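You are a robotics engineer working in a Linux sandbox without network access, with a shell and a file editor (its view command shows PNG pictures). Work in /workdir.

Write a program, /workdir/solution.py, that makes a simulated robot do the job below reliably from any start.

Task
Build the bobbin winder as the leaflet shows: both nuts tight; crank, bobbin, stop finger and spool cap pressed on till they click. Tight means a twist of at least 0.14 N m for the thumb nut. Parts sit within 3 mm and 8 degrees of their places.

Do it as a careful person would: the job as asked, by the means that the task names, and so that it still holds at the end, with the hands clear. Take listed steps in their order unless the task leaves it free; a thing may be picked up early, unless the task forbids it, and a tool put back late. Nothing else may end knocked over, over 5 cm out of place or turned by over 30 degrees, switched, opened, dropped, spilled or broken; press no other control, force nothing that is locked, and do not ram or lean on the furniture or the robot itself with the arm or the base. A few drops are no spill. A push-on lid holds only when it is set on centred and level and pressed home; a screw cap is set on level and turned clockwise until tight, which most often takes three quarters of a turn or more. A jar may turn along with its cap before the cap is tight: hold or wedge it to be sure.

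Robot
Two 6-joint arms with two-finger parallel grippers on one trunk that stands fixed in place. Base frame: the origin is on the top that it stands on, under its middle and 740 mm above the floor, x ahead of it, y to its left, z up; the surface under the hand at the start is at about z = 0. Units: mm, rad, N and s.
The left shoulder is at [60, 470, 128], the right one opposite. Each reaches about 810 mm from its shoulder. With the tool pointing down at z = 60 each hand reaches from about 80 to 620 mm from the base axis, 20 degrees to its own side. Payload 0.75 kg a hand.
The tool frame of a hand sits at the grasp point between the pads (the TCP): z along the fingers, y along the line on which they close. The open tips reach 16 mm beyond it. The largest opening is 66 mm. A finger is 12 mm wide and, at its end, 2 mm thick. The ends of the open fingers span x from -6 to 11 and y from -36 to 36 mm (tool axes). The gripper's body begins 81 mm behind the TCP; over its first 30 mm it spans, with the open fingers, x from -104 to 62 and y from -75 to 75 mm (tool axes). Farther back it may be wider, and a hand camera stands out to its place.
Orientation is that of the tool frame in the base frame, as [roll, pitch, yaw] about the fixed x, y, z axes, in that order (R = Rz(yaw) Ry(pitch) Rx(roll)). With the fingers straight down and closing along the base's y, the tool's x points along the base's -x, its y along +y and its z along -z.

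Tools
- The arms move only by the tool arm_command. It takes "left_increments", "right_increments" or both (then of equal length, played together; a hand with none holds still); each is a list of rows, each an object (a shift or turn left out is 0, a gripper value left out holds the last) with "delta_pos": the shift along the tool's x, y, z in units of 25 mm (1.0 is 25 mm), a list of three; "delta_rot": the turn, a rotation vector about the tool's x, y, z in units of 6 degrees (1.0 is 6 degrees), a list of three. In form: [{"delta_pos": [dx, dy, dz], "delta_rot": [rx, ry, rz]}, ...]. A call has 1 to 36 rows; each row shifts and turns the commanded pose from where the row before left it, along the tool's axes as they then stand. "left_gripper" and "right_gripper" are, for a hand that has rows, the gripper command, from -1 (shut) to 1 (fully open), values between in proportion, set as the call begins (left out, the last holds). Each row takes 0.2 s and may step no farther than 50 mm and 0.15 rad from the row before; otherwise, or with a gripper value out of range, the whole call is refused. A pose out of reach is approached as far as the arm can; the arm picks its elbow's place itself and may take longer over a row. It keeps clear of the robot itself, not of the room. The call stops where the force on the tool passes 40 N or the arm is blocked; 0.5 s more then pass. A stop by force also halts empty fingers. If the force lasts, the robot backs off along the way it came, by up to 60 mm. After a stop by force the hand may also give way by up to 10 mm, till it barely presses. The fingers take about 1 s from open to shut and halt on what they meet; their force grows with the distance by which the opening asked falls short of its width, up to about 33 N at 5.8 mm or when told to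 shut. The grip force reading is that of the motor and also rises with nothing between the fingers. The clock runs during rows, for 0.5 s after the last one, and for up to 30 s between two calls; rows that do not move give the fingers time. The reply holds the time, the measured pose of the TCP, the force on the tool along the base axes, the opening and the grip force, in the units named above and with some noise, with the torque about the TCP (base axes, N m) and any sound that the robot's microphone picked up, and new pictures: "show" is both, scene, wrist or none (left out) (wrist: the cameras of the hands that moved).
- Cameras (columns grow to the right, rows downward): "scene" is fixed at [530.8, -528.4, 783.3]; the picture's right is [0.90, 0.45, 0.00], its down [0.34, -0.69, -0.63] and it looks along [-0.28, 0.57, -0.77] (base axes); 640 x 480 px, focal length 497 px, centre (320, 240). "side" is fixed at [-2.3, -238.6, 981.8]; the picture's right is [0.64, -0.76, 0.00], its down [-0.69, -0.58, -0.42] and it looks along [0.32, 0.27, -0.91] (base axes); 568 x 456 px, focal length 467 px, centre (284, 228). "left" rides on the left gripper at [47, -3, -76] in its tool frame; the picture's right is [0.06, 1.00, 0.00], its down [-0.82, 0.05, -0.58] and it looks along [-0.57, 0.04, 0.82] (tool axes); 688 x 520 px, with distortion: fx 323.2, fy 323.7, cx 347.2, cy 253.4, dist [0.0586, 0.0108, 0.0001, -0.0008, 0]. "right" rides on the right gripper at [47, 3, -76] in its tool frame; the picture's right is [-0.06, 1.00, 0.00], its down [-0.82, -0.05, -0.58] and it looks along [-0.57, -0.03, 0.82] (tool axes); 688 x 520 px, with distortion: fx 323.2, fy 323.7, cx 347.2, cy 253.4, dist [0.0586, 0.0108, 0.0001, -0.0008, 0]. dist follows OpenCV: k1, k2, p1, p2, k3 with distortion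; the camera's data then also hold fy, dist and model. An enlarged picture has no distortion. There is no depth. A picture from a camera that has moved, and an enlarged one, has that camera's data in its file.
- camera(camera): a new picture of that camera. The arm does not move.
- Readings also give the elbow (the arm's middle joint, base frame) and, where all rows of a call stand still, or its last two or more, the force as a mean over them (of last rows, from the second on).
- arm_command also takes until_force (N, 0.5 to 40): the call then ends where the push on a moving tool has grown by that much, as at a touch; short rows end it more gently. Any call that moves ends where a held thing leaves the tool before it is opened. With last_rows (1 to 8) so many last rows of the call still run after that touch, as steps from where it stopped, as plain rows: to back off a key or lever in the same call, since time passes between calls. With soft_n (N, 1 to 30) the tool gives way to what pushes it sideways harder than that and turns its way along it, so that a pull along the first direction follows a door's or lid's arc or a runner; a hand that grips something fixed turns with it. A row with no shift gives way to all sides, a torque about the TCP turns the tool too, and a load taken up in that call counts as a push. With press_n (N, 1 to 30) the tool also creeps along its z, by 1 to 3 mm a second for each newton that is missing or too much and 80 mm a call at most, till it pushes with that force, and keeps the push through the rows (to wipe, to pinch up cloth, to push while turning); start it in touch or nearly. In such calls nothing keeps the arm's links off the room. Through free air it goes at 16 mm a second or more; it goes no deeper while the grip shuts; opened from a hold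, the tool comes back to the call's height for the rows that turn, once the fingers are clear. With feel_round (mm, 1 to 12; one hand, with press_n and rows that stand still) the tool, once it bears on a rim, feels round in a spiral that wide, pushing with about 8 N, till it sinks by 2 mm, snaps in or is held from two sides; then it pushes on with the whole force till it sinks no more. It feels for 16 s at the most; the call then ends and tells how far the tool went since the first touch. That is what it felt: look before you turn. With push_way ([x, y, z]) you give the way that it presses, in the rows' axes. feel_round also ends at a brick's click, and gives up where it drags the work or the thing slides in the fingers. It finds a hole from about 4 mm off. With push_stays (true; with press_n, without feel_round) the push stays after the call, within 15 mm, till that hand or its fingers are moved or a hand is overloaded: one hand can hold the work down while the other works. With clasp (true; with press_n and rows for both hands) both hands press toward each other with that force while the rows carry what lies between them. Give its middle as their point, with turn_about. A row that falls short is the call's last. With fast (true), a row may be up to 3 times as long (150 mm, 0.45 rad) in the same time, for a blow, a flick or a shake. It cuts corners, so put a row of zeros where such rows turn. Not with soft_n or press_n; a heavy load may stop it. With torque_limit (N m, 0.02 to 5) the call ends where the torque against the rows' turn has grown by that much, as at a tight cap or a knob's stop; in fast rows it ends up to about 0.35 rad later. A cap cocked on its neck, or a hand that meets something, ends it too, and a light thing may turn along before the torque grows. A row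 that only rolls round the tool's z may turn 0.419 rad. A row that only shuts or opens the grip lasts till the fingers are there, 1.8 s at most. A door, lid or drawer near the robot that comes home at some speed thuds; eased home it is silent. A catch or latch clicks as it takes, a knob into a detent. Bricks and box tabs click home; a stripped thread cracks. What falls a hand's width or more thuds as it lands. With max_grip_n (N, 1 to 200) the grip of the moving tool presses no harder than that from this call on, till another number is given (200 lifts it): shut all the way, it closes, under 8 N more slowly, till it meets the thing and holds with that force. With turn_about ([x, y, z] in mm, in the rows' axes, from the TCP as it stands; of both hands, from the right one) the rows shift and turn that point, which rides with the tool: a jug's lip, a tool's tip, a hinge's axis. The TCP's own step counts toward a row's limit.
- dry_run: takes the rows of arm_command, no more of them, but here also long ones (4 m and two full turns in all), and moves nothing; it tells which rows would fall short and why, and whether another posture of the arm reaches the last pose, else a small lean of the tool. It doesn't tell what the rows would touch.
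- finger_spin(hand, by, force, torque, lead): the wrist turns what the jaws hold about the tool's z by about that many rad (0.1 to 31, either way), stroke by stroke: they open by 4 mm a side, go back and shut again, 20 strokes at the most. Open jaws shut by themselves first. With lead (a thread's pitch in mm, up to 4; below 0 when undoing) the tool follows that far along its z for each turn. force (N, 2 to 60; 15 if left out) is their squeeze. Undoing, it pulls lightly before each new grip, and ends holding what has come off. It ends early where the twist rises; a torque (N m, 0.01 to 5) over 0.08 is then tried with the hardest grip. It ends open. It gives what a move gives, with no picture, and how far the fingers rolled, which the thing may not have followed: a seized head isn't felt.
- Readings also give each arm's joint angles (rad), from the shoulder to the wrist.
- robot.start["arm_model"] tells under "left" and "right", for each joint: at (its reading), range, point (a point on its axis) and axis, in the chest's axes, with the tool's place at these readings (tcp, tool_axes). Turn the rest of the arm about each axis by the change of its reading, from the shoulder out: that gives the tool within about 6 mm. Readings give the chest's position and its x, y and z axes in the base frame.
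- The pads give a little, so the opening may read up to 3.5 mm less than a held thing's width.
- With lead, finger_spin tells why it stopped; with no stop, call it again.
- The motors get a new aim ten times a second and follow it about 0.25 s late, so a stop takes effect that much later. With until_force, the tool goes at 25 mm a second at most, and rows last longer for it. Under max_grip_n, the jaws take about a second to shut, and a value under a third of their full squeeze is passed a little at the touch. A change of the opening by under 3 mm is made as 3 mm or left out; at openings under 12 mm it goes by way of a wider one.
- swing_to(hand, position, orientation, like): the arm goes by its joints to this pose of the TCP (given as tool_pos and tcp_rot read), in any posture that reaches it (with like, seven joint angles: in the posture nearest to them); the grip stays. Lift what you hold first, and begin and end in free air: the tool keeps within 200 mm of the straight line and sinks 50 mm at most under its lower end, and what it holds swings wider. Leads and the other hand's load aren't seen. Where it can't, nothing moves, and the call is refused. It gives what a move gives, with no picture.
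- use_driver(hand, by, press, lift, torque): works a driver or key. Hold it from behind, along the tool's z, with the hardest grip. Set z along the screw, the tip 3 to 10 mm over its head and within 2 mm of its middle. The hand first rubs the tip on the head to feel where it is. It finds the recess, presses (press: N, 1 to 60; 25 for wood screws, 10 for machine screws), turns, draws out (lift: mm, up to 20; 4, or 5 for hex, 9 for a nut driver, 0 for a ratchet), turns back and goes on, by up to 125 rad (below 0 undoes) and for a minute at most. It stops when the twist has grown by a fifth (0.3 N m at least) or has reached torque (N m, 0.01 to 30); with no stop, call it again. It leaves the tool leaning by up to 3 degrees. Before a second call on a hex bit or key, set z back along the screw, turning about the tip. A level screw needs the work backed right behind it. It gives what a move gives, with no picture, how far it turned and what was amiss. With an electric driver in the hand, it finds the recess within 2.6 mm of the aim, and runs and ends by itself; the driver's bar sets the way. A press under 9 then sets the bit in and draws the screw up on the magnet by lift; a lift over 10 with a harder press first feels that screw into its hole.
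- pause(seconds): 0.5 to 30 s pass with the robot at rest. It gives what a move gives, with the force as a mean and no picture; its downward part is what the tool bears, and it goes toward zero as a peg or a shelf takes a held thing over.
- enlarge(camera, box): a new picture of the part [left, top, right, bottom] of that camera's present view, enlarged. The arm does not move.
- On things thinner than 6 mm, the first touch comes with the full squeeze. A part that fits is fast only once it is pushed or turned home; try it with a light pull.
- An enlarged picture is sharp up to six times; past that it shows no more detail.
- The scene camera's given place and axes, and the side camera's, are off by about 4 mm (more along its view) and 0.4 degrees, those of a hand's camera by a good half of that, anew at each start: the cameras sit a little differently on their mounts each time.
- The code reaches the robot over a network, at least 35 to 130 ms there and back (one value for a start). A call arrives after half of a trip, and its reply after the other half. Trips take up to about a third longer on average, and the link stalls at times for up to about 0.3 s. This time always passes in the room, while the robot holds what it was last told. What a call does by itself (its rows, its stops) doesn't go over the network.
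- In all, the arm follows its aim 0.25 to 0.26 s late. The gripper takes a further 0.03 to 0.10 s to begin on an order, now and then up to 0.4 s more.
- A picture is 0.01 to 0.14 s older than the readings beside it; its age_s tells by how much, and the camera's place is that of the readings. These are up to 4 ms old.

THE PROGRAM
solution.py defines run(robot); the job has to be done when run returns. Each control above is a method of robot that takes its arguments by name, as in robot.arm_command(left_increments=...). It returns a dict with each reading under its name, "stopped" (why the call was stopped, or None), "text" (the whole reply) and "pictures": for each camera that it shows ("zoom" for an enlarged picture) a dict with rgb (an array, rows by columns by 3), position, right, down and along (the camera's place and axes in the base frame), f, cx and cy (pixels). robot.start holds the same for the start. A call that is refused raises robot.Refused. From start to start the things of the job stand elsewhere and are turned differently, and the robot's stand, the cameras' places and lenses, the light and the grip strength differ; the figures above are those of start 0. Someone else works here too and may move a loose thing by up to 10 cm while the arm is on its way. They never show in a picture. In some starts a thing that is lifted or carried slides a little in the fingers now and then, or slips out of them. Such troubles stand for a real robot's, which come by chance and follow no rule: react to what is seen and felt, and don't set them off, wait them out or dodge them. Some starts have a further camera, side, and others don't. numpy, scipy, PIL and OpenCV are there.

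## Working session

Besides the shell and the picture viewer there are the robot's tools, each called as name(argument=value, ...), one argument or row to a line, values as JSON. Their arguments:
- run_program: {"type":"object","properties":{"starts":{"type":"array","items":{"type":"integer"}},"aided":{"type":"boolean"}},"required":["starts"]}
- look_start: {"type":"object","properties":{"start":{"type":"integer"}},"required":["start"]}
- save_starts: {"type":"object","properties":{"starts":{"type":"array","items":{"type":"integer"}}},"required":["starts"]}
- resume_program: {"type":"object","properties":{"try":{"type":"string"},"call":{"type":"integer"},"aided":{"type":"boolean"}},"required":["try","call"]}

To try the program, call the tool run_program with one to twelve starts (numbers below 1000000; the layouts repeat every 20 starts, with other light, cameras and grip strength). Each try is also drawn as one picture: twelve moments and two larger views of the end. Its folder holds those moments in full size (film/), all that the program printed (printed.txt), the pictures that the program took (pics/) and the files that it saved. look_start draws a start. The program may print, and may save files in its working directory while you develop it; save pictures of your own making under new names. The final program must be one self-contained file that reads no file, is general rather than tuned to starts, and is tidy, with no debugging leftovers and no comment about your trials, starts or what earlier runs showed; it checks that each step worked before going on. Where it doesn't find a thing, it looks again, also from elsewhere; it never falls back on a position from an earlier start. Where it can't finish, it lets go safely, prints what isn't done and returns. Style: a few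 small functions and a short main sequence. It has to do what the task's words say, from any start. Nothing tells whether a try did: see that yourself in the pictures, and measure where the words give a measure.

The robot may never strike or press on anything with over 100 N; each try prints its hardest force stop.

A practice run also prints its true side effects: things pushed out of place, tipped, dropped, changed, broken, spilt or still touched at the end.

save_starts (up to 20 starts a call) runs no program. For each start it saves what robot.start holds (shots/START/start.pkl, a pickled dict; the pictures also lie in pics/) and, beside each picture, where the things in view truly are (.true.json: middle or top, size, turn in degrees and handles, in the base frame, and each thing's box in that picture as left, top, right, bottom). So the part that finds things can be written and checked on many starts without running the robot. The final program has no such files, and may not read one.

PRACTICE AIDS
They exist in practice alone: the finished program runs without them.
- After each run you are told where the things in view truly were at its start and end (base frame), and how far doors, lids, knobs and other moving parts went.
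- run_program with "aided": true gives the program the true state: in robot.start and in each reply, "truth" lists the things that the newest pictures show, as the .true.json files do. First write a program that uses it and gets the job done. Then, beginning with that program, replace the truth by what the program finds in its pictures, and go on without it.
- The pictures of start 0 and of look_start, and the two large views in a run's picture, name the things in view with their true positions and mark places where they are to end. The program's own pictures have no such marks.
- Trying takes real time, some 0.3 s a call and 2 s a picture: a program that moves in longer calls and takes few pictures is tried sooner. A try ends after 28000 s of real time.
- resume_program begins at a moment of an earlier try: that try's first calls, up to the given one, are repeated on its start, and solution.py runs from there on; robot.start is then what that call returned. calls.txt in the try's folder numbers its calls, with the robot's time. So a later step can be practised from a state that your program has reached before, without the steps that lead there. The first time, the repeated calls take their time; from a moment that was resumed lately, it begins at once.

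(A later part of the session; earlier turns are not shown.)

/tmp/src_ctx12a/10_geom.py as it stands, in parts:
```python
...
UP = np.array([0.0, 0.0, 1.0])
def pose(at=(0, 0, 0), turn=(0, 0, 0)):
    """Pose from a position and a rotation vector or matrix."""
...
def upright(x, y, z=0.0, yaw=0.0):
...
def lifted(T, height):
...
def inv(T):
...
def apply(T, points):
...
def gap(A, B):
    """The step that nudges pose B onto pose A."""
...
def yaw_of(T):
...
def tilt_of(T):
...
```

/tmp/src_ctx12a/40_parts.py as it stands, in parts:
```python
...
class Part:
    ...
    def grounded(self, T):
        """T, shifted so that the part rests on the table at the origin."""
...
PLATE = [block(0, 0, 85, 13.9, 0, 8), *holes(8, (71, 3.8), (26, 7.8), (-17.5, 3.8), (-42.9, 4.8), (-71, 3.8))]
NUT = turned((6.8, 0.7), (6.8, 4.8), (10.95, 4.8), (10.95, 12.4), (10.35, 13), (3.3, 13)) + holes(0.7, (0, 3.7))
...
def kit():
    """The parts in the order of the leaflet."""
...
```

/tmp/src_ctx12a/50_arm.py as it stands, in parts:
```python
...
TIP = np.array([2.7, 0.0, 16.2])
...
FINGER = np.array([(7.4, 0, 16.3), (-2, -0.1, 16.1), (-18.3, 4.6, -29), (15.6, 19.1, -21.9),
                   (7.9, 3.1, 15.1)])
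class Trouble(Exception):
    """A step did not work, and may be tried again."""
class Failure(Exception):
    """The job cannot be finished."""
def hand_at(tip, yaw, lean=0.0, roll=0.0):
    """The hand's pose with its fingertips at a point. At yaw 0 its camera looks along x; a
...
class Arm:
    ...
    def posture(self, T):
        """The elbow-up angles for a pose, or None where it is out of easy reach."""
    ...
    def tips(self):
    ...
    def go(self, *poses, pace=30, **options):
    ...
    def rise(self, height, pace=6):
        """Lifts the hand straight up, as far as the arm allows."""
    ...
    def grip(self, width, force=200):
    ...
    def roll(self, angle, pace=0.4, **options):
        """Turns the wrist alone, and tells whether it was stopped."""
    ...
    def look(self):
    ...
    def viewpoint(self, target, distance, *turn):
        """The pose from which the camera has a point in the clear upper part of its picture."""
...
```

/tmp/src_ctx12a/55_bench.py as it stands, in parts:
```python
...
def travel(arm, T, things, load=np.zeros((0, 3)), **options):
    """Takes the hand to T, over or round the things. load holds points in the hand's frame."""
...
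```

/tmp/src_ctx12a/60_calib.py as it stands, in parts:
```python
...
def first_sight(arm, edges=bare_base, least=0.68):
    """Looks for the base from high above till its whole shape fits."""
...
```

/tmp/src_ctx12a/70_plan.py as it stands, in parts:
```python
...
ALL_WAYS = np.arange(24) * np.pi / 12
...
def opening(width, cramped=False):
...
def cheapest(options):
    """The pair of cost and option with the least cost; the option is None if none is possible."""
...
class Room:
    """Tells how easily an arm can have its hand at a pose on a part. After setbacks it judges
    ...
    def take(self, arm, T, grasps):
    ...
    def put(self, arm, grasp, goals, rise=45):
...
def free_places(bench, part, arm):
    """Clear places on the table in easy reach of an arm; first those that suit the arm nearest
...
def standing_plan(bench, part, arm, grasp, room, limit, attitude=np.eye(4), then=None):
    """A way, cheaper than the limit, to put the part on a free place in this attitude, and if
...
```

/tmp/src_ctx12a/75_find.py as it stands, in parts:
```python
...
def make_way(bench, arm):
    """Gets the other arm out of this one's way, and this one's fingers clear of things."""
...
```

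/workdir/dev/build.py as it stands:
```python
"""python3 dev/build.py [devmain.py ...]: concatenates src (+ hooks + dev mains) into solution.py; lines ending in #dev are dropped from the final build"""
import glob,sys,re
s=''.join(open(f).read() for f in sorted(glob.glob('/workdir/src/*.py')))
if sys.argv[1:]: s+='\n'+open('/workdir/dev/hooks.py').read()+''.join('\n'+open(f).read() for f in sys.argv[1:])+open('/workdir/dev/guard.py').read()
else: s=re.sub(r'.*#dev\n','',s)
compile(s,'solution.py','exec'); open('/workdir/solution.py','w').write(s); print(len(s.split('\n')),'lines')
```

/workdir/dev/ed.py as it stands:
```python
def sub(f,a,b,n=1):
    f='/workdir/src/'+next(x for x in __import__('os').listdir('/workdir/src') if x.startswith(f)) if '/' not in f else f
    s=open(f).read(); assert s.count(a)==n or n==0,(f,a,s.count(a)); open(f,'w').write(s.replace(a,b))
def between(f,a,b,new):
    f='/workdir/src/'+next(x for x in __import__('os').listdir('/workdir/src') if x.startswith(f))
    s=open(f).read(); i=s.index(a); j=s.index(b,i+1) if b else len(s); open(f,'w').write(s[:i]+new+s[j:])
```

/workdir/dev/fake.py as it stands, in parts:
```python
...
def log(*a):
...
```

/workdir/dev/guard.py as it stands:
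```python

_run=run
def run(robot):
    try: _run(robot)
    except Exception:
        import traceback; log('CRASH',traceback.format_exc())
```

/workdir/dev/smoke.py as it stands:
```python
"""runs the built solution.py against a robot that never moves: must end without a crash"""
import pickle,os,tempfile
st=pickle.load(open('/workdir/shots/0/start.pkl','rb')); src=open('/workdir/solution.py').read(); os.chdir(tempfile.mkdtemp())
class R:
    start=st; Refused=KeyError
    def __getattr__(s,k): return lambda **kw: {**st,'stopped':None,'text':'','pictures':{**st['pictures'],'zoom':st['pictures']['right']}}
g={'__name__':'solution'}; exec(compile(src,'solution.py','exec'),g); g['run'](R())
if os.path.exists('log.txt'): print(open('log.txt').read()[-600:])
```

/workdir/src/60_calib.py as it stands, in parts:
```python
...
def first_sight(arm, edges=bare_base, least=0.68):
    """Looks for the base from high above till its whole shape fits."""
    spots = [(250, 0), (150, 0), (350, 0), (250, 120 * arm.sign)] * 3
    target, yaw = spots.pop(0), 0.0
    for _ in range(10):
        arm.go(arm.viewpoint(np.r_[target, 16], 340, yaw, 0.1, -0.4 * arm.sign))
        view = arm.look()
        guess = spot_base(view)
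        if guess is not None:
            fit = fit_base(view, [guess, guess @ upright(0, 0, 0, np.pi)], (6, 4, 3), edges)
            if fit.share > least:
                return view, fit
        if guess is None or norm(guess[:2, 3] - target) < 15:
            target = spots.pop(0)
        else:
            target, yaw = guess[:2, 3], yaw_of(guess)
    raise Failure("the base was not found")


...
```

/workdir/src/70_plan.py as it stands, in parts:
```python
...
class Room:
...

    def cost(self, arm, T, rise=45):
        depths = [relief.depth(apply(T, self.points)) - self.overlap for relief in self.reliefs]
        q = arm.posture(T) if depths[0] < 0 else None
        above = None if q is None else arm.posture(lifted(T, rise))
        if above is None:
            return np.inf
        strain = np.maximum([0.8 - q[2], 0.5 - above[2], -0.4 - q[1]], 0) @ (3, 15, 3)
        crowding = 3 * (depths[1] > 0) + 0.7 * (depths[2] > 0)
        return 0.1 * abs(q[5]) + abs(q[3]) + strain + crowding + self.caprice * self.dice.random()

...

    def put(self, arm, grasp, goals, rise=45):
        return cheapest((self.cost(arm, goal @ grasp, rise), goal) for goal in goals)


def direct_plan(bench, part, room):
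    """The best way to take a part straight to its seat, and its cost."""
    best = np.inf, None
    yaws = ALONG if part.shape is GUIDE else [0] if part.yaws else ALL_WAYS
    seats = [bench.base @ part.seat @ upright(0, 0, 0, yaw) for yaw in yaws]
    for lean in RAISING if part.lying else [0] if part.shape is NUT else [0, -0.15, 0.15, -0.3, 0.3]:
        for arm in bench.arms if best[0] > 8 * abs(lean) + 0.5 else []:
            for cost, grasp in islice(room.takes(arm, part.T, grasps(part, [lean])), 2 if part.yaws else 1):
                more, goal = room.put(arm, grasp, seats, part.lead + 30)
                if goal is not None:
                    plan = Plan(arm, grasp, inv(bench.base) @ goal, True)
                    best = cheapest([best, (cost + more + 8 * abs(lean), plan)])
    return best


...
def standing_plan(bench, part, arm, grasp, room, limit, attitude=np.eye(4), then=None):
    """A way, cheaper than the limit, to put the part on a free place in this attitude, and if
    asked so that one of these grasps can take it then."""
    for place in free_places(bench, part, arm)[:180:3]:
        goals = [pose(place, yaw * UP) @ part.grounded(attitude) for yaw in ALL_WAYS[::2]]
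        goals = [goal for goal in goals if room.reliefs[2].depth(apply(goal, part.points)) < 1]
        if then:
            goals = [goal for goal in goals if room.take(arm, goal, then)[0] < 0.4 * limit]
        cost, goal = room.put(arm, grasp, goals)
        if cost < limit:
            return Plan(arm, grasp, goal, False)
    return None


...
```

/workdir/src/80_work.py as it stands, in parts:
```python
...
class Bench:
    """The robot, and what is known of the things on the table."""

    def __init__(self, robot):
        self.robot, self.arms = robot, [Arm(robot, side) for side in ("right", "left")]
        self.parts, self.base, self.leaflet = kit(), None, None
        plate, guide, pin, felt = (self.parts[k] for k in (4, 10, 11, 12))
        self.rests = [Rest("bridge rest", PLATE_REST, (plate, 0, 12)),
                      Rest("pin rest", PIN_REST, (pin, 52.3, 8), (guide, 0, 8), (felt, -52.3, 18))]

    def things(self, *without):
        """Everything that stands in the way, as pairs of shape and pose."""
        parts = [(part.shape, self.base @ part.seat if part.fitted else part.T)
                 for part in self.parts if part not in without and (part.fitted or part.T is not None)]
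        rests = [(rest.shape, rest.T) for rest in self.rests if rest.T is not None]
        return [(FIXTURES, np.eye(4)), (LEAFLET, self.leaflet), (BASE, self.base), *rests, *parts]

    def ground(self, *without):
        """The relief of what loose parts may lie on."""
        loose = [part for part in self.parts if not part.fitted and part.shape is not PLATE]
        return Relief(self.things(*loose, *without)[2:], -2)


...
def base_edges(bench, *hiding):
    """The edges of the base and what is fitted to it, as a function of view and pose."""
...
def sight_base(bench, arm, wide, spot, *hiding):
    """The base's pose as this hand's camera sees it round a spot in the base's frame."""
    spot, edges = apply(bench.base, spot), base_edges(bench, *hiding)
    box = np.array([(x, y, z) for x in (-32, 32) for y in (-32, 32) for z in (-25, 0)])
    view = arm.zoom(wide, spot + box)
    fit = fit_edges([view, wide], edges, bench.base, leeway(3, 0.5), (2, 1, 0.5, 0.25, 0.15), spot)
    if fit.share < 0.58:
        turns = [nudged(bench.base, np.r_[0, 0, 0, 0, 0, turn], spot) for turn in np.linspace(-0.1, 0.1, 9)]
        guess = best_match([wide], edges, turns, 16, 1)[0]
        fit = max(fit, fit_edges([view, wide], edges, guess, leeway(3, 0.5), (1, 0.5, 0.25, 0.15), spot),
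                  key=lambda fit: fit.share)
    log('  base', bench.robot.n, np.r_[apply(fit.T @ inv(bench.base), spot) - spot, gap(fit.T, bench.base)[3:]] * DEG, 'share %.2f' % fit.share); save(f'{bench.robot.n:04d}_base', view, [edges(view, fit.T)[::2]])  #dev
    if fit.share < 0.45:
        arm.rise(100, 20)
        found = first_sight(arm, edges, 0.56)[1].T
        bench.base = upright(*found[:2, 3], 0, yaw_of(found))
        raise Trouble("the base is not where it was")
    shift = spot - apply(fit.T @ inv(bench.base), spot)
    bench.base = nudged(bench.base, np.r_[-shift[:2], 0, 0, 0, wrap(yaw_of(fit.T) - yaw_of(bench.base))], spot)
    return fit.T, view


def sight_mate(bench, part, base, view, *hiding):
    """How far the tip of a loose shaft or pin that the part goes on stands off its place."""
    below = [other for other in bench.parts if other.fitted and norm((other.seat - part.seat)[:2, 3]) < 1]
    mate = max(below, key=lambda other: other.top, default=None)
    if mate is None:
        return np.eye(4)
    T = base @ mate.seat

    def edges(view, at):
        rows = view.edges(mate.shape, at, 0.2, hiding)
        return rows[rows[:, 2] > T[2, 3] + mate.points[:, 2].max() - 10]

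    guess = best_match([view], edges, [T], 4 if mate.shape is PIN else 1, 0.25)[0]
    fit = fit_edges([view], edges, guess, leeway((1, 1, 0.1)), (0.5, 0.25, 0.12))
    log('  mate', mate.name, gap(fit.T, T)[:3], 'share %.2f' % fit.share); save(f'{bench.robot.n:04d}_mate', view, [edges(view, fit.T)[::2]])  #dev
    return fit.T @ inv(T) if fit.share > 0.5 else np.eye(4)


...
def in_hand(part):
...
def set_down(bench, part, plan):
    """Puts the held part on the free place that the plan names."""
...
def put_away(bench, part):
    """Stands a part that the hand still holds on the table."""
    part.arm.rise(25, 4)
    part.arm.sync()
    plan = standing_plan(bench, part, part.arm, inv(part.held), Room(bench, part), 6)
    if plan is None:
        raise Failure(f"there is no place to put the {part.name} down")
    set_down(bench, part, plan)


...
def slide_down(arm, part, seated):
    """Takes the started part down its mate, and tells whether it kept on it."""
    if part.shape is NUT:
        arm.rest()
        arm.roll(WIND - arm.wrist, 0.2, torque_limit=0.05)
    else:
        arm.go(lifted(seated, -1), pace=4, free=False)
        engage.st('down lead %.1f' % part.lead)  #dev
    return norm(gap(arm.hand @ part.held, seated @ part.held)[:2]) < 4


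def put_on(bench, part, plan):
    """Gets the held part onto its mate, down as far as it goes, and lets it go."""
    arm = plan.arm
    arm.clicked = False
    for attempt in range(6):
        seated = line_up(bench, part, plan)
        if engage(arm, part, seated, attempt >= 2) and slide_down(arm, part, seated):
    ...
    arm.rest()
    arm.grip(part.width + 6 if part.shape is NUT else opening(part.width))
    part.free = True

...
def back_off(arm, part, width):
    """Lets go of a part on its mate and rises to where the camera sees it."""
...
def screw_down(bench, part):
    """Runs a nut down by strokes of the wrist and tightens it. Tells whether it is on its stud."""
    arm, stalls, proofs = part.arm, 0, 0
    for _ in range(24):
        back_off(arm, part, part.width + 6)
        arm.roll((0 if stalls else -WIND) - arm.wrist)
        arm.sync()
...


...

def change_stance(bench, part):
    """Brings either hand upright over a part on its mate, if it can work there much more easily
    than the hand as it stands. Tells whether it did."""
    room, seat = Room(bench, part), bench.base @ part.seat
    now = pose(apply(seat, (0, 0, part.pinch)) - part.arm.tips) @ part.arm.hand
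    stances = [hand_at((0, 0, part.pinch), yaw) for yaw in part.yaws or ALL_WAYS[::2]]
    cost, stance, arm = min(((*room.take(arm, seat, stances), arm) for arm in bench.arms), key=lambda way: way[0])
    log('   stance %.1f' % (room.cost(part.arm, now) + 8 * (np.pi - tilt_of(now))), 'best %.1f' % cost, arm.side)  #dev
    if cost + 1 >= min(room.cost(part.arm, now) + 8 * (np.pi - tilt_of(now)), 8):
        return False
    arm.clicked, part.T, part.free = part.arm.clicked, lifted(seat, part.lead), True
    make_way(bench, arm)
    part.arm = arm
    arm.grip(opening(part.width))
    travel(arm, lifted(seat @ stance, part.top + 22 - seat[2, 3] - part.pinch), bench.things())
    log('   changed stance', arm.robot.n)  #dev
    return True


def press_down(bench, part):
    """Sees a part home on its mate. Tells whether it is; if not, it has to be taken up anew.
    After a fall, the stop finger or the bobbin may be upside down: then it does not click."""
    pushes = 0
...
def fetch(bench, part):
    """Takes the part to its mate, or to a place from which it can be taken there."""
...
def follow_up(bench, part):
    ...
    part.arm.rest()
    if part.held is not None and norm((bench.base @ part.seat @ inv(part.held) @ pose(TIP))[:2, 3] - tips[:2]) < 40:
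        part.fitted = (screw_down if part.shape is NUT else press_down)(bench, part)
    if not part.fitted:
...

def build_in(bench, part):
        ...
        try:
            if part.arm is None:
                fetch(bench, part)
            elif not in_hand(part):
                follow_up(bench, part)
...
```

```bash
cd /workdir && diff /tmp/src_ctx11a/70_plan.py src/70_plan.py; diff /tmp/src_ctx11a/50_arm.py src/50_arm.py; cat dev/t_plan.py | head -50; sed -n '/PLAN bridge plate/,/CHECKPOINT/p' runs/057_start120/log.txt | cut -c1-200;  sed -n '/PLAN rubber tyre/,/CHECKPOINT/p' runs/057_start116/log.txt | cut -c1-200
```

```text
67c67,68
<         if q is None or arm.posture(lifted(T, rise)) is None:
---
>         above = None if q is None else arm.posture(lifted(T, rise))
>         if above is None:
69,70c70,72
<         awkward = 0.1 * abs(q[5]) + abs(q[3]) + 3 * max(0.8 - q[2], 0) + 3 * max(-0.4 - q[1], 0)
<         return awkward + 3 * (depths[1] > 0) + 0.7 * (depths[2] > 0) + self.caprice * self.dice.random()
---
>         strain = np.maximum([0.8 - q[2], 0.5 - above[2], -0.4 - q[1]], 0) @ (3, 15, 3)
>         crowding = 3 * (depths[1] > 0) + 0.7 * (depths[2] > 0)
>         return 0.1 * abs(q[5]) + abs(q[3]) + strain + crowding + self.caprice * self.dice.random()
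243c243,245
<             raise Trouble("out of reach")
---
>             end = self.solve(T, q)
>             if norm(gap(T, self.chain(end)[0])) > 2 or np.abs(end - q).max() > 0.6:
>                 raise Trouble("out of reach")
"""random displacements of each part by up to 100 mm: is there a plan?"""
__name__='x'
exec(open('dev/fake.py').read())
rng=np.random.default_rng(int(sys.argv[1])); bad=n=0
def log(*a): pass
for k in map(int,sys.argv[2:]):
  for rep in range(2):
    b=layout(k)
    for p in b.parts:
        T0=p.T
        if not p.rest:
            R=Relief(b.things(p),12)
            for _ in range(50):
                a=rng.uniform(0,6.3); T=nudged(T0,np.r_[np.array([np.cos(a),np.sin(a),0])*rng.uniform(60,100),0,0,rng.uniform(-.5,.5)])
                if R.depth(apply(T,p.points)*(1,1,0))<=0 and -30<T[0,3]<520 and abs(T[1,3])<560: p.T=T; break
        at=p.T[:2,3].round(); n+=1
        try:
            import io,contextlib
            with contextlib.redirect_stdout(io.StringIO()) as o: build_in(b,p)
            if o.getvalue(): print(k,at,o.getvalue().split('\n')[0])
        except Failure as e: print(k,'FAIL',at,e,o.getvalue().split('\n')[0],flush=True); bad+=1; p.fitted=True; p.arm=None
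print(bad,'of',n)
PLAN bridge plate right 235 seated yaw 81 90 lean -0
  seen 242 [ 0.29 -0.41  0.67  0.53  0.09  0.09] score 0.92 share 0.89
  grasp [-0.34  0.07 -0.77  0.18 -0.24  0.73] width 27.2
   call 250 arm_command | clock: 391.2 / right joints allow a turn about the tool's z of: [3.316, -2.618] / stopped in row 7 (right hand): the held thing left the tool; the commanded pose is now the m
TROUBLE 250 stopped in row 7 (right hand): the held thing left the tool; the commanded pose is now the measured one (array([242.71, -15.2 ,  79.11]), 0.0)
  found bridge plate 0.49 [488.84 -80.56   4.47] tilt 45
TROUBLE 258 the bridge plate is out of reach None
TROUBLE 258 the bridge plate is out of reach None
  found bridge plate 0.78 [301.45 -37.53   1.52] tilt 1
PLAN bridge plate right 314 [100. -80.   0.] yaw 268 240 lean -0
  seen 319 [-1.48  0.7  -1.44  0.28  0.02  0.22] score 0.93 share 0.90
  grasp [-1.74 -0.9  -1.11 -0.3  -0.12  0.53] width 27.0
  held 335 [ 0.26 -0.16  0.14 -0.05  0.09 -0.42] tilt 0.2 share 0.83 0.83 pinch [ 3.95 -0.16 13.71]
  set down [ 0.85  1.16  0.08 -0.07 -0.22 -0.22] [ -2.  -10.6  10.1]
PLAN bridge plate left 344 seated yaw 240 270 lean -0
  seen 351 [ 0.71  0.63 -0.16 -0.02 -0.05 -0.48] score 0.96 share 0.90
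  grasp [ 0.    1.19  0.14  0.41 -0.25 -0.5 ] width 27.0
  held 365 [-0.09  0.02  3.01 -0.18  0.55  0.45] tilt 0.2 share 0.86 0.86 pinch [ 1.45  0.01 15.77]
  base 366 [ 0.96  0.79 -0.34 -0.35  0.4  -0.09] share 0.75
   engage True 383 [-0.96  0.33 -4.45  0.51  0.38  0.2 ] F [-3.  10.2 -1.8] w 27.0
   down lead 23.6 384 [ -0.03  -0.73 -23.64   0.12   0.02  -0.34] F [ 1.4 -6.5 10.9] w 27.0
  base 391 [-0.37 -0.5  -0.26 -0.26  0.04  0.05] share 0.75
  inspect 392 [ 0.29 -0.28  0.38  0.62 -0.04 -0.31] score 0.84 share 0.87
CHECKPOINT 4 392 clock 657.3 00:14:02 cpu 150
PLAN rubber tyre left 159 seated yaw 30 270 lean -0
   SHORT 162 ["left hand out of reach, approached as far as the arm can: row 18 (row 18: the arm would meet the robot's body; short by 6.0 mm and 0.035 rad)"]
  seen 165 [-0.39 -0.13  0.1   0.24  0.09 -0.  ] score 0.85 share 0.77
   SHORT 166 ["left hand out of reach, approached as far as the arm can: row 2 (row 2: the arm would meet the robot's body; short by 4.0 mm and 0.017 rad)"]
   SHORT 168 ["left hand out of reach, approached as far as the arm can: row 2 (row 2: the arm would meet the robot's body; short by 30.0 mm and 0.122 rad)"]
TROUBLE 188 the fingers did not get to the rubber tyre (array([195.66, 495.82,  32.93]), 43.5)
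   dry 192 every row is in reach
PLAN rubber tyre left 192 seated yaw 30 75 lean -0
  seen 197 [-0.44 -0.43  0.55  0.15 -0.08  0.  ] score 0.73 share 0.74
  grasp [ 1.48  1.94 -0.24  0.19  0.25  0.17] width 31.3
   SHORT 206 ["left hand out of reach, approached as far as the arm can: row 2 (row 2: the arm would meet the robot's body; short by 5.0 mm and 0.017 rad)"]
  held 209 [-0.49 -0.01  0.32 -0.01 -0.11 -0.  ] tilt 0.7 share 0.79 0.66 pinch [ 4.45  0.02 11.27]
  base 210 [ 0. -0.  0.  0.  0.  0.] share 0.00
TROUBLE 213 the base is not where it was (array([250.32,  96.39, 243.17]), 31.3)
  held 218 [ 0.12 -0.01 -0.23 -0.01  1.66  0.  ] tilt 2.2 share 0.76 0.68 pinch [ 4.36  0.   11.04]
  set down [-0.02 -1.95 -1.93  0.08  0.4   0.25] [-3.1  5.7 14.7]
PLAN rubber tyre left 228 seated yaw 315 75 lean -0
  seen 233 [ 0.6  -0.85  1.26 -0.28 -0.24  0.  ] score 0.75 share 0.72
  grasp [ 1.03 -2.25 -0.34 -0.12 -0.09  0.82] width 31.6
  held 244 [-0.21  0.01  0.2   0.07 -0.08  0.  ] tilt 0.3 share 0.82 0.82 pinch [ 4.84  0.02 11.04]
  base 245 [-1.04 -0.82 -0.89  0.42  0.16  0.27] share 0.78
  mate idler hub [-0.   -0.1   0.05] share 0.87
   engage True 250 [-0.31  0.45 -4.25  0.17 -0.1  -0.63] F [ 0.5 -0.3  3.1] w 31.6
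   down lead 11.4 251 [ -0.76  -0.52 -10.28  -0.14   0.11   0.62] F [ 1.2 -1.9  8.6] w 31.9
  base 258 [-0.14 -0.06 -0.06  0.12  0.02 -0.09] share 0.75
  inspect 259 [-0.03 -0.97  1.3   0.48  0.05 -0.  ] score 0.79 share 0.81
CHECKPOINT 2 259 clock 393.2 00:08:14 cpu 67
```

```bash
cd /workdir && export OMP_NUM_THREADS=1 && python3 - <<'E'
exec(open('dev/ed.py').read())
# seat strain
sub('70','''    def cost(self, arm, T, rise=45):
''','''    def cost(self, arm, T, rise=45, bend=0.5):
        """The hand has to rise from T, and the elbow should then still be bent so far."""
''')
sub('70','0.5 - above[2]','bend - above[2]')
sub('70','''    def put(self, arm, grasp, goals, rise=45):
        return cheapest((self.cost(arm, goal @ grasp, rise), goal) for goal in goals)''','''    def put(self, arm, grasp, goals, *needs):
        return cheapest((self.cost(arm, goal @ grasp, *needs), goal) for goal in goals)''')
sub('70','''room.put(arm, grasp, seats, part.lead + 30)''','''room.put(arm, grasp, seats, part.lead + 30, 0.95 if part.shape is NUT else 0.68)''')
# deep grasps
sub('70','''    for place in free_places(bench, part, arm)[:180:3]:
        goals = [pose(place, yaw * UP) @ part.grounded(attitude) for yaw in ALL_WAYS[::2]]
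''','''    stand = part.grounded(attitude)
    stand = lifted(stand, max(-apply(stand @ grasp, FINGER[:2])[:, 2].min(), 0))
    for place in free_places(bench, part, arm)[:180:3]:
        goals = [pose(place, yaw * UP) @ stand for yaw in ALL_WAYS[::2]]
''')
sub('80','''    plan = standing_plan(bench, part, part.arm, inv(part.held), Room(bench, part), 6)
    if plan is None:
        raise Failure(f"there is no place to put the {part.name} down")
    set_down(bench, part, plan)
''','''    for limit in 2.5, 6, 30:
        plan = standing_plan(bench, part, part.arm, inv(part.held), Room(bench, part), limit)
        if plan:
            return set_down(bench, part, plan)
    raise Failure(f"there is no place to put the {part.name} down")
''')
# plate must go down
sub('80','''    return norm(gap(arm.hand @ part.held, seated @ part.held)[:2]) < 4
''','''    step = gap(arm.hand @ part.held, seated @ part.held)
    return norm(step[:2]) < 4 and (part.shape is not PLATE or step[2] < 8)
''')
sub('80','''    """Takes the started part down its mate, and tells whether it kept on it."""''','''    """Takes the started part down its mate, and tells whether it kept on it. The plate has to
    pass all its pegs: let go on one of them, it would jam."""''')
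# base refinding
sub('80','''        arm.rise(100, 20)
        found = first_sight(arm, edges, 0.56)[1].T
        bench.base = upright(*found[:2, 3], 0, yaw_of(found))
        raise Trouble("the base is not where it was")
''','''        bench.doubter = arm
        raise Trouble("the base is not where it was")
''')
sub('80','''def sight_mate(bench''','''def find_base(bench):
    """Lets the arm that missed the base look for it from high above."""
    bench.doubter.rise(100, 20)
    found = first_sight(bench.doubter, base_edges(bench), 0.56)[1].T
    bench.base, bench.doubter = upright(*found[:2, 3], 0, yaw_of(found)), None


def sight_mate(bench''')
sub('80','''        self.parts, self.base, self.leaflet = kit(), None, None
''','''        self.parts, self.base, self.leaflet, self.doubter = kit(), None, None, None
''')
sub('80','''            if part.arm is None:
                fetch(bench, part)
''','''            if bench.doubter and not (part.shape is PLATE and in_hand(part)):
                find_base(bench)
            elif part.arm is None:
                fetch(bench, part)
''')
sub('60','''        arm.go(arm.viewpoint(np.r_[target, 16], 340, yaw, 0.1, -0.4 * arm.sign))
        view = arm.look()
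''','''        T = arm.viewpoint(np.r_[target, 16], 340, yaw, 0.1, -0.4 * arm.sign)
        if arm.posture(T) is not None:
            arm.go(T)
        view = arm.look()
''')
# stance
between('80','def change_stance','def press_down','''def change_stance(bench, part):
    """Brings either hand upright over a part on its mate, if it can work there much more easily
    than the hand as it stands. Tells whether it did."""
    room, seat = Room(bench, part), bench.base @ part.seat
    way = apply(seat, (0, 0, part.pinch)) - part.arm.tips
    now = pose(way) @ part.arm.hand
    present = room.cost(part.arm, now) + 8 * (np.pi - tilt_of(now)) + max(norm(way[:2]) - 15, 0) / 5
    stances = [hand_at((0, 0, part.pinch), yaw) for yaw in part.yaws or ALL_WAYS[::2]]
    cost, stance, arm = min(((*room.take(arm, seat, stances), arm) for arm in bench.arms), key=lambda way: way[0])
    log('   stance %.1f' % present, 'best %.1f' % cost, arm.side)  #dev
    if cost + 1 >= min(present, 8):
        return False
    arm.clicked, part.T, part.free = part.arm.clicked, lifted(seat, part.lead), True
    make_way(bench, arm)
    part.arm, part.held = arm, inv(stance)
    arm.grip(opening(part.width, part.shape is NUT))
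    travel(arm, lifted(seat @ stance, part.top + 22 - seat[2, 3] - part.pinch), bench.things())
    log('   changed stance', arm.robot.n)  #dev
    return True


''')
sub('80','''    arm, stalls, proofs = part.arm, 0, 0
    for _ in range(24):
        back_off(arm, part, part.width + 6)
        arm.roll(''','''    stalls = proofs = 0
    for turn in range(24):
        arm = part.arm
        back_off(arm, part, opening(part.width, True))
        if turn == 0 and change_stance(bench, part):
            continue
        arm.roll(''')
sub('80','''    arm.grip(part.width + 6 if part.shape is NUT else opening(part.width))
''','''    arm.grip(opening(part.width, part.shape is NUT))
''')
sub('80','''    if part.held is not None and norm((bench.base @ part.seat @ inv(part.held) @ pose(TIP))[:2, 3] - tips[:2]) < 40:
        part.fitted''','''    near = part.held is not None and norm((apply(bench.base @ part.seat @ inv(part.held), TIP) - tips)[:2]) < 40
    if near or part.free and change_stance(bench, part):
        part.fitted''')
E
sed -n '/^def screw_down/,/^def turn_back/p' src/80_work.py; cat dev/fake.py | head -90
```

```text
def screw_down(bench, part):
    """Runs a nut down by strokes of the wrist and tightens it. Tells whether it is on its stud."""
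    stalls = proofs = 0
    for turn in range(24):
        arm = part.arm
        back_off(arm, part, opening(part.width, True))
        if turn == 0 and change_stance(bench, part):
            continue
        arm.roll((0 if stalls else -WIND) - arm.wrist)
        arm.sync()
        seat, step = sight_seated(bench, arm, part)
        if step is None or proofs >= 2:
            return step is not None
        height, T = step[2], lifted(seat, max(step[2] - 1, 0))
        if stalls and height < min(2 + 0.8 * stalls, 4.4):
            grip_nut(arm, part, T, 0, 200)
            twist = tighten(arm)
            proofs += sum(twist > level for level in TIGHT)
            stalls *= twist > 0.13
        else:
            grip_nut(arm, part, T, 1.7, 15)
            stopped = arm.roll(WIND - arm.wrist, 0.2, torque_limit=0.05 if height < 2.7 else 0.1)
            stalls = stalls + 1 if stopped and height < 4.4 else 0
            log('   stroke', arm.robot.n, apply(arm.hand, (1.0, 0, 16.2)) - T[:3, 3], 'q6 %.2f' % arm.wrist, arm.force, arm.twist, arm.width, stopped)  #dev
    raise Failure(f"the {part.name} did not get tight")


def turn_back(arm, part, T, angle):
"""Smoke test: runs solution.py's code on a kinematic stand-in with the pictures' results made up."""
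exec(open('dev/lib.py').read())
exec(open('dev/hooks.py').read().split('def log')[0])
import builtins
def checkpoint(*a,**k): pass
class Fake:
    Refused=KeyError
    def __init__(s,b): s.start=pickle.load(open('shots/0/start.pkl','rb')); s.b=b; s.T={a.side:inv(a.root)@a.chain(a.read)[0] for a in b.arms}; s.w=dict(left=66,right=66); s.q={a.side:a.read for a in b.arms}; s.n=0; s.clock=0; s.text=''
    def out(s,stopped=None):
        s.n+=1; o=dict(stopped=stopped,text=s.text,pictures=dict(s.start['pictures'])); s.text=''
        for a in s.b.arms:
            T=s.T[a.side]; s.q[a.side]=a.solve(a.root@T,s.q[a.side])
            o.update({a.side+k:v for k,v in{'_width':s.w[a.side],'_ft_force':[0,0,0],'_ft_torque':[0,0,.3],'_tcp_rot':Rotation.from_matrix(T[:3,:3]).as_euler('xyz'),'_tool_pos':T[:3,3],'_joint angles':np.insert(s.q[a.side],2,0)}.items()})
        return o
    def arm_command(s,**k):
        for a in s.b.arms:
            for r in k.get(a.side+'_increments',[]):
                s.T[a.side]=s.T[a.side]@pose(np.array(r.get('delta_pos',(0,0,0)))*25,np.array(r['delta_rot'])*np.radians(6)); s.q[a.side]=a.solve(a.root@s.T[a.side],s.q[a.side]); s.clock+=.2
            if a.side+'_gripper' in k:
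                s.w[a.side]=(k[a.side+'_gripper']+1)*33
                if s.w[a.side]<1: s.w[a.side]=next((p.hold.width-1 for p in s.b.parts if p.arm is a),0)
        s.clock+=.5
        return s.out('torque' if 'torque_limit' in k else None)
    def dry_run(s,**k): return dict(text='')
    def swing_to(s,hand,position,orientation,like): s.T[hand]=pose(position,Rotation.from_euler('xyz',orientation).as_matrix()); return s.out()
Arm.lag=lambda s,q,way: np.zeros(6)
Arm.look=lambda s: s.rest()
_press=Arm.press
def press(s,f): s.clicked=True
Arm.press=press
def sight_part(*a): pass
def sight_held(*a): pass
def sight_base(b,*a): return b.base,None
def sight_mate(*a): return np.eye(4)
def sight_seated(b,arm,p): return b.base@p.seat,np.zeros(6)
def log(*a):
    if a[0] in('TROUBLE',) or 'changed' in a[0] or a[0]=='PLAN' and (not isinstance(a[4],str) or not a[5].endswith(('lean 0','lean -0'))): print('   ',*a)
exec('def truth_pose'+open('dev/hooks.py').read().split('def truth_pose')[1].split('JL=')[0])
LAY=pickle.load(open('dev/layouts.pkl','rb'))
def layout(k):
    b=load_cp('runs/030_start3%d/cp_cal.pkl'%(k%10)); b.robot=Fake(b); b.base,b.leaflet=LAY[k]; tr=list(TRUTH[k])
    for p in b.parts:
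        t=next(t for t in tr if t['name']==p.name); tr.remove(t); p.T=truth_pose(t); p.arm=p.held=p.last=None
    g,pin=b.parts[10],b.parts[11]; d=pin.T[:3,3]-g.T[:3,3]; g.T=upright(*g.T[:3,3],np.arctan2(d[1],d[0]))
    b.rests[0].T=b.parts[4].T@pose((0,0,-12)); b.rests[1].T=g.T@pose((0,0,-8))
    for a in b.arms: a.robot=b.robot; a.aim=a.read
    return b
if __name__=='__main__':
  for k in map(int,sys.argv[1:]):
    b=layout(k); t=time.time(); print('layout',k,b.base[:2,3])
    try:
        for p in b.parts: build_in(b,p)
    except Failure as e: print('FAIL',e)
    try: [withdraw(b,a) for a in b.arms]
    except Trouble as e: print('WITHDRAW',e)
    print('  calls',b.robot.n,'clock %.0f'%b.robot.clock,'cpu %.0f'%(time.time()-t),flush=True)
```

```bash
cd /workdir && export OMP_NUM_THREADS=1 && python3 dev/build.py dev/m_none.py && python3 -W ignore dev/smoke.py | tail -2 && (python3 -W ignore dev/fake.py 0 1 2 3 4 5 6 7 8 9 > /tmp/f1.txt 2>&1 & python3 -W ignore dev/fake.py 10 11 12 13 14 15 16 17 18 19 > /tmp/f2.txt 2>&1; wait); cat /tmp/f1.txt /tmp/f2.txt | cut -c1-110 | sed 's/yaw.*lean/lean/' | tr -s ' ' | paste -sd' ' | sed 's/layout/\nlayout/g' | sed 's/PLAN//g; s/lean -\?0//g' | cut -c1-700
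```

```text
2105 lines
END 0.0


layout 0 [220.24 -17.32] Traceback (most recent call last):  File "/workdir/dev/fake.py", line 52, in <module>  for p in b.parts: build_in(b,p)  ~~~~~~~~^^^^^  File "/workdir/src/80_work.py", line 487, in build_in  if bench.doubter and not (part.shape is PLATE and in_hand(part)):  ^^^^^^^^^^^^^ AttributeError: 'Bench' object has no attribute 'doubter' 
layout 10 [270.05 31.39] Traceback (most recent call last):  File "/workdir/dev/fake.py", line 52, in <module>  for p in b.parts: build_in(b,p)  ~~~~~~~~^^^^^  File "/workdir/src/80_work.py", line 487, in build_in  if bench.doubter and not (part.shape is PLATE and in_hand(part)):  ^^^^^^^^^^^^^ AttributeError: 'Bench' object has no attribute 'doubter'
```

```bash
cd /workdir && export OMP_NUM_THREADS=1 && python3 - <<'E'
exec(open('dev/ed.py').read())
sub('80','''        self.parts, self.base, self.leaflet, self.doubter = kit(), None, None, None
''','''        self.parts = kit()
''')
sub('80','''    """The robot, and what is known of the things on the table."""
''','''    """The robot, and what is known of the things on the table. doubter is the arm, if any, that
    did not see the base where it was thought to be."""

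    base = leaflet = doubter = None
''')
E
python3 dev/build.py dev/m_none.py && python3 -W ignore dev/smoke.py | tail -2 && (python3 -W ignore dev/fake.py 0 1 2 3 4 5 6 7 8 9 > /tmp/f1.txt 2>&1 & python3 -W ignore dev/fake.py 10 11 12 13 14 15 16 17 18 19 > /tmp/f2.txt 2>&1; wait); cat /tmp/f1.txt /tmp/f2.txt | cut -c1-110 | sed 's/yaw.*lean/lean/; s/ [0-9]* \[.*\]//' | tr -s ' ' | paste -sd' ' | sed 's/layout/\nlayout/g' | sed 's/PLAN//g; s/lean -\?0//g' | cut -c1-700
```

```text
2108 lines
END 0.0


layout   crank right lean 43   spool cap right 433 seated lean 9  changed stance 462  calls 478 clock 617 cpu 27 
layout   thumb nut right   changed stance 216   bobbin right 249 seated lean 17  changed stance 278   crank right lean 43   stop finger right 343 seated lean 9  changed stance 370   spool cap right   calls 531 clock 673 cpu 33 
layout   spindle left    bobbin left 243 seated lean 9  changed stance 272   crank right lean 43  calls 496 clock 639 cpu 28 
layout   idler hub left 22 seated lean 9   crank right lean 43  calls 469 clock 602 cpu 24 
layout   thumb nut right lean 5   crank right lean 90   crank right lean 43   spool cap right 473 seated lean 17  changed stance 502  calls 518 clock 661 cpu 29 
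layout   idler hub left 22 seated lean 9   crank right lean 43  calls 469 clock 594 cpu 24 
layout   crank right lean 43  calls 469 clock 592 cpu 23 
layout   thumb nut right   changed stance 216   crank right lean 43   stop finger right 334 seated lean 9  changed stance 362   spool cap left 462 seated lean 17  changed stance 487  calls 503 clock 645 cpu 38 
layout   thumb nut right lean 5   crank right lean 90   crank right lean 43  calls 513 clock 650 cpu 34 
layout   drive wheel right 0 seated lean 9   crank right lean 43  calls 470 clock 605 cpu 31 
layout   thumb nut right   changed stance 216   crank right lean 43   stop finger right 334 seated lean 9  changed stance 361   spool cap left 461 seated lean 17  changed stance 486  calls 502 clock 627 cpu 30 
layout   thumb nut right   changed stance 216   crank right lean 43   spool cap left 456 seated lean 17  changed stance 481  calls 497 clock 619 cpu 30 
layout   idler hub left 22 seated lean 9   rubber tyre left 46 seated lean 9   crank right lean 43  calls 470 clock 592 cpu 25 
layout   crank right lean 43   spool cap right 433 seated lean 9  changed stance 462  calls 478 clock 613 cpu 25 
layout   crank right lean 43   stop finger right lean 5   stop finger right 330 seated lean 9  changed stance 357   spool cap right 457 seated lean 17  changed stance 486  calls 502 clock 648 cpu 25 
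layout   idler hub left 22 seated lean 9   crank right lean 90   crank right lean 43   spool cap right 456 seated lean 9  changed stance 485  calls 501 clock 647 cpu 25 
layout   thumb nut right   changed stance 216   crank left lean 109   crank right lean 43   crank left 324 seated lean 9  changed stance 353   stop finger left 364 seated lean 9  changed stance 391   spool cap right   calls 552 clock 705 cpu 34 
layout   thumb nut right   changed stance 216   crank right lean 90   crank right lean 43   crank right 324 seated lean 9  changed stance 349   stop finger left 360 seated lean 17  changed stance 387   spool cap right   calls 548 clock 693 cpu 38 
layout   crank right lean 90   crank right lean 43   spool cap right 452 seated lean 9  changed stance 481  calls 497 clock 632 cpu 36 
layout   thumb nut right lean 17  changed stance 216   crank right lean 43   stop finger right 335 seated lean 9  changed stance 362   spool cap right   calls 523 clock 664 cpu 40
```

```bash
cd /workdir && export OMP_NUM_THREADS=1 && sed "s/if a\[0\] in('TROUBLE',) or/if 'stance' in a[0] or a[0]=='PLAN' and a[1] in('thumb nut','spool cap','stop finger') or/" dev/fake.py > /tmp/fake2.py && (python3 -W ignore /tmp/fake2.py 1 7 > /tmp/f1.txt & python3 -W ignore /tmp/fake2.py 16 14 > /tmp/f2.txt; wait); cat /tmp/f1.txt /tmp/f2.txt
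```

```text
layout 1 [266.37  30.73]
    PLAN thumb nut right 112 seated yaw 87 60 lean -0
       stance 0.3 best 0.0 right
    PLAN thumb nut right 168 [180.    60.    -0.69] yaw 46 45 lean -0
    PLAN thumb nut left 189 seated yaw 315 300 lean -0
       stance 1.0 best 0.0 left
       changed stance 216
    PLAN bobbin right 249 seated yaw 44 75 lean 17
       stance 2.5 best 0.0 left
       changed stance 278
    PLAN crank right 289 [380.   -80.    -0.49] yaw 262 150 lean 43
       stance 0.0 best 0.0 left
    PLAN stop finger right 343 seated yaw 162 180 lean 9
       stance 1.5 best 0.1 left
       changed stance 370
    PLAN spool cap right 470 [160.    60.    -0.39] yaw 34 75 lean -0
    PLAN spool cap left 493 seated yaw 285 315 lean -0
       stance 0.0 best 0.0 left
  calls 531 clock 673 cpu 40
layout 7 [274.9   33.39]
    PLAN thumb nut right 112 seated yaw 83 60 lean -0
       stance 0.3 best 0.0 right
    PLAN thumb nut right 168 [180.    60.    -0.69] yaw 37 90 lean -0
    PLAN thumb nut left 189 seated yaw 285 300 lean -0
       stance 1.0 best 0.0 left
       changed stance 216
       stance 0.0 best 0.0 left
    PLAN crank right 280 [ 220.   -200.     -0.49] yaw 185 210 lean 43
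       stance 0.0 best 0.0 left
    PLAN stop finger right 334 seated yaw 293 180 lean 9
       stance 1.7 best 0.1 left
       changed stance 362
    PLAN spool cap left 462 seated yaw 143 300 lean 17
       stance 2.4 best 0.0 left
       changed stance 487
  calls 503 clock 645 cpu 36
layout 16 [213.96  80.9 ]
    PLAN thumb nut right 112 seated yaw 70 75 lean -0
       stance 0.3 best 0.0 right
    PLAN thumb nut right 168 [120.    60.    -0.69] yaw 54 90 lean -0
    PLAN thumb nut left 189 seated yaw 285 300 lean -0
       stance 1.0 best 0.0 left
       changed stance 216
       stance 0.0 best 0.0 left
    PLAN crank left 280 [360.  180.    8.8] yaw 323 263 lean 109
    PLAN crank right 301 [100.    60.    -0.49] yaw 83 0 lean 43
    PLAN crank left 324 seated yaw 270 270 lean 9
       stance 1.3 best 0.0 right
       changed stance 353
    PLAN stop finger left 364 seated yaw 128 0 lean 9
       stance 1.4 best 0.1 left
       changed stance 391
    PLAN spool cap right 491 [120.    60.    -0.39] yaw 42 90 lean -0
    PLAN spool cap left 514 seated yaw 285 300 lean -0
       stance 0.0 best 0.0 left
  calls 552 clock 705 cpu 37
layout 14 [167.32  30.15]
    PLAN thumb nut right 114 seated yaw 53 75 lean -0
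       stance 0.3 best 0.0 left
    PLAN thumb nut right 168 seated yaw 53 240 lean -0
       stance 0.3 best 0.0 left
       stance 0.0 best 0.0 right
    PLAN crank right 255 [  60.   -200.     -0.49] yaw 46 240 lean 43
       stance 0.0 best 0.0 right
    PLAN stop finger right 309 [60.  80.  -0.3] yaw 4 90 lean 5
    PLAN stop finger right 330 seated yaw 180 0 lean 9
       stance 1.5 best 0.1 left
       changed stance 357
    PLAN spool cap right 457 seated yaw 229 75 lean 17
       stance 2.4 best 0.0 left
       changed stance 486
  calls 502 clock 648 cpu 29
```

```bash
cd /workdir && export OMP_NUM_THREADS=1 && python3 - <<'E'
exec(open('dev/ed.py').read())
sub('80','if cost + 1 >= min(present, 8):','if cost + 1.15 >= min(present, 8):')
E
python3 dev/build.py dev/m_none.py && python3 -W ignore dev/smoke.py | tail -2
```

```text
2108 lines
END 0.0
```

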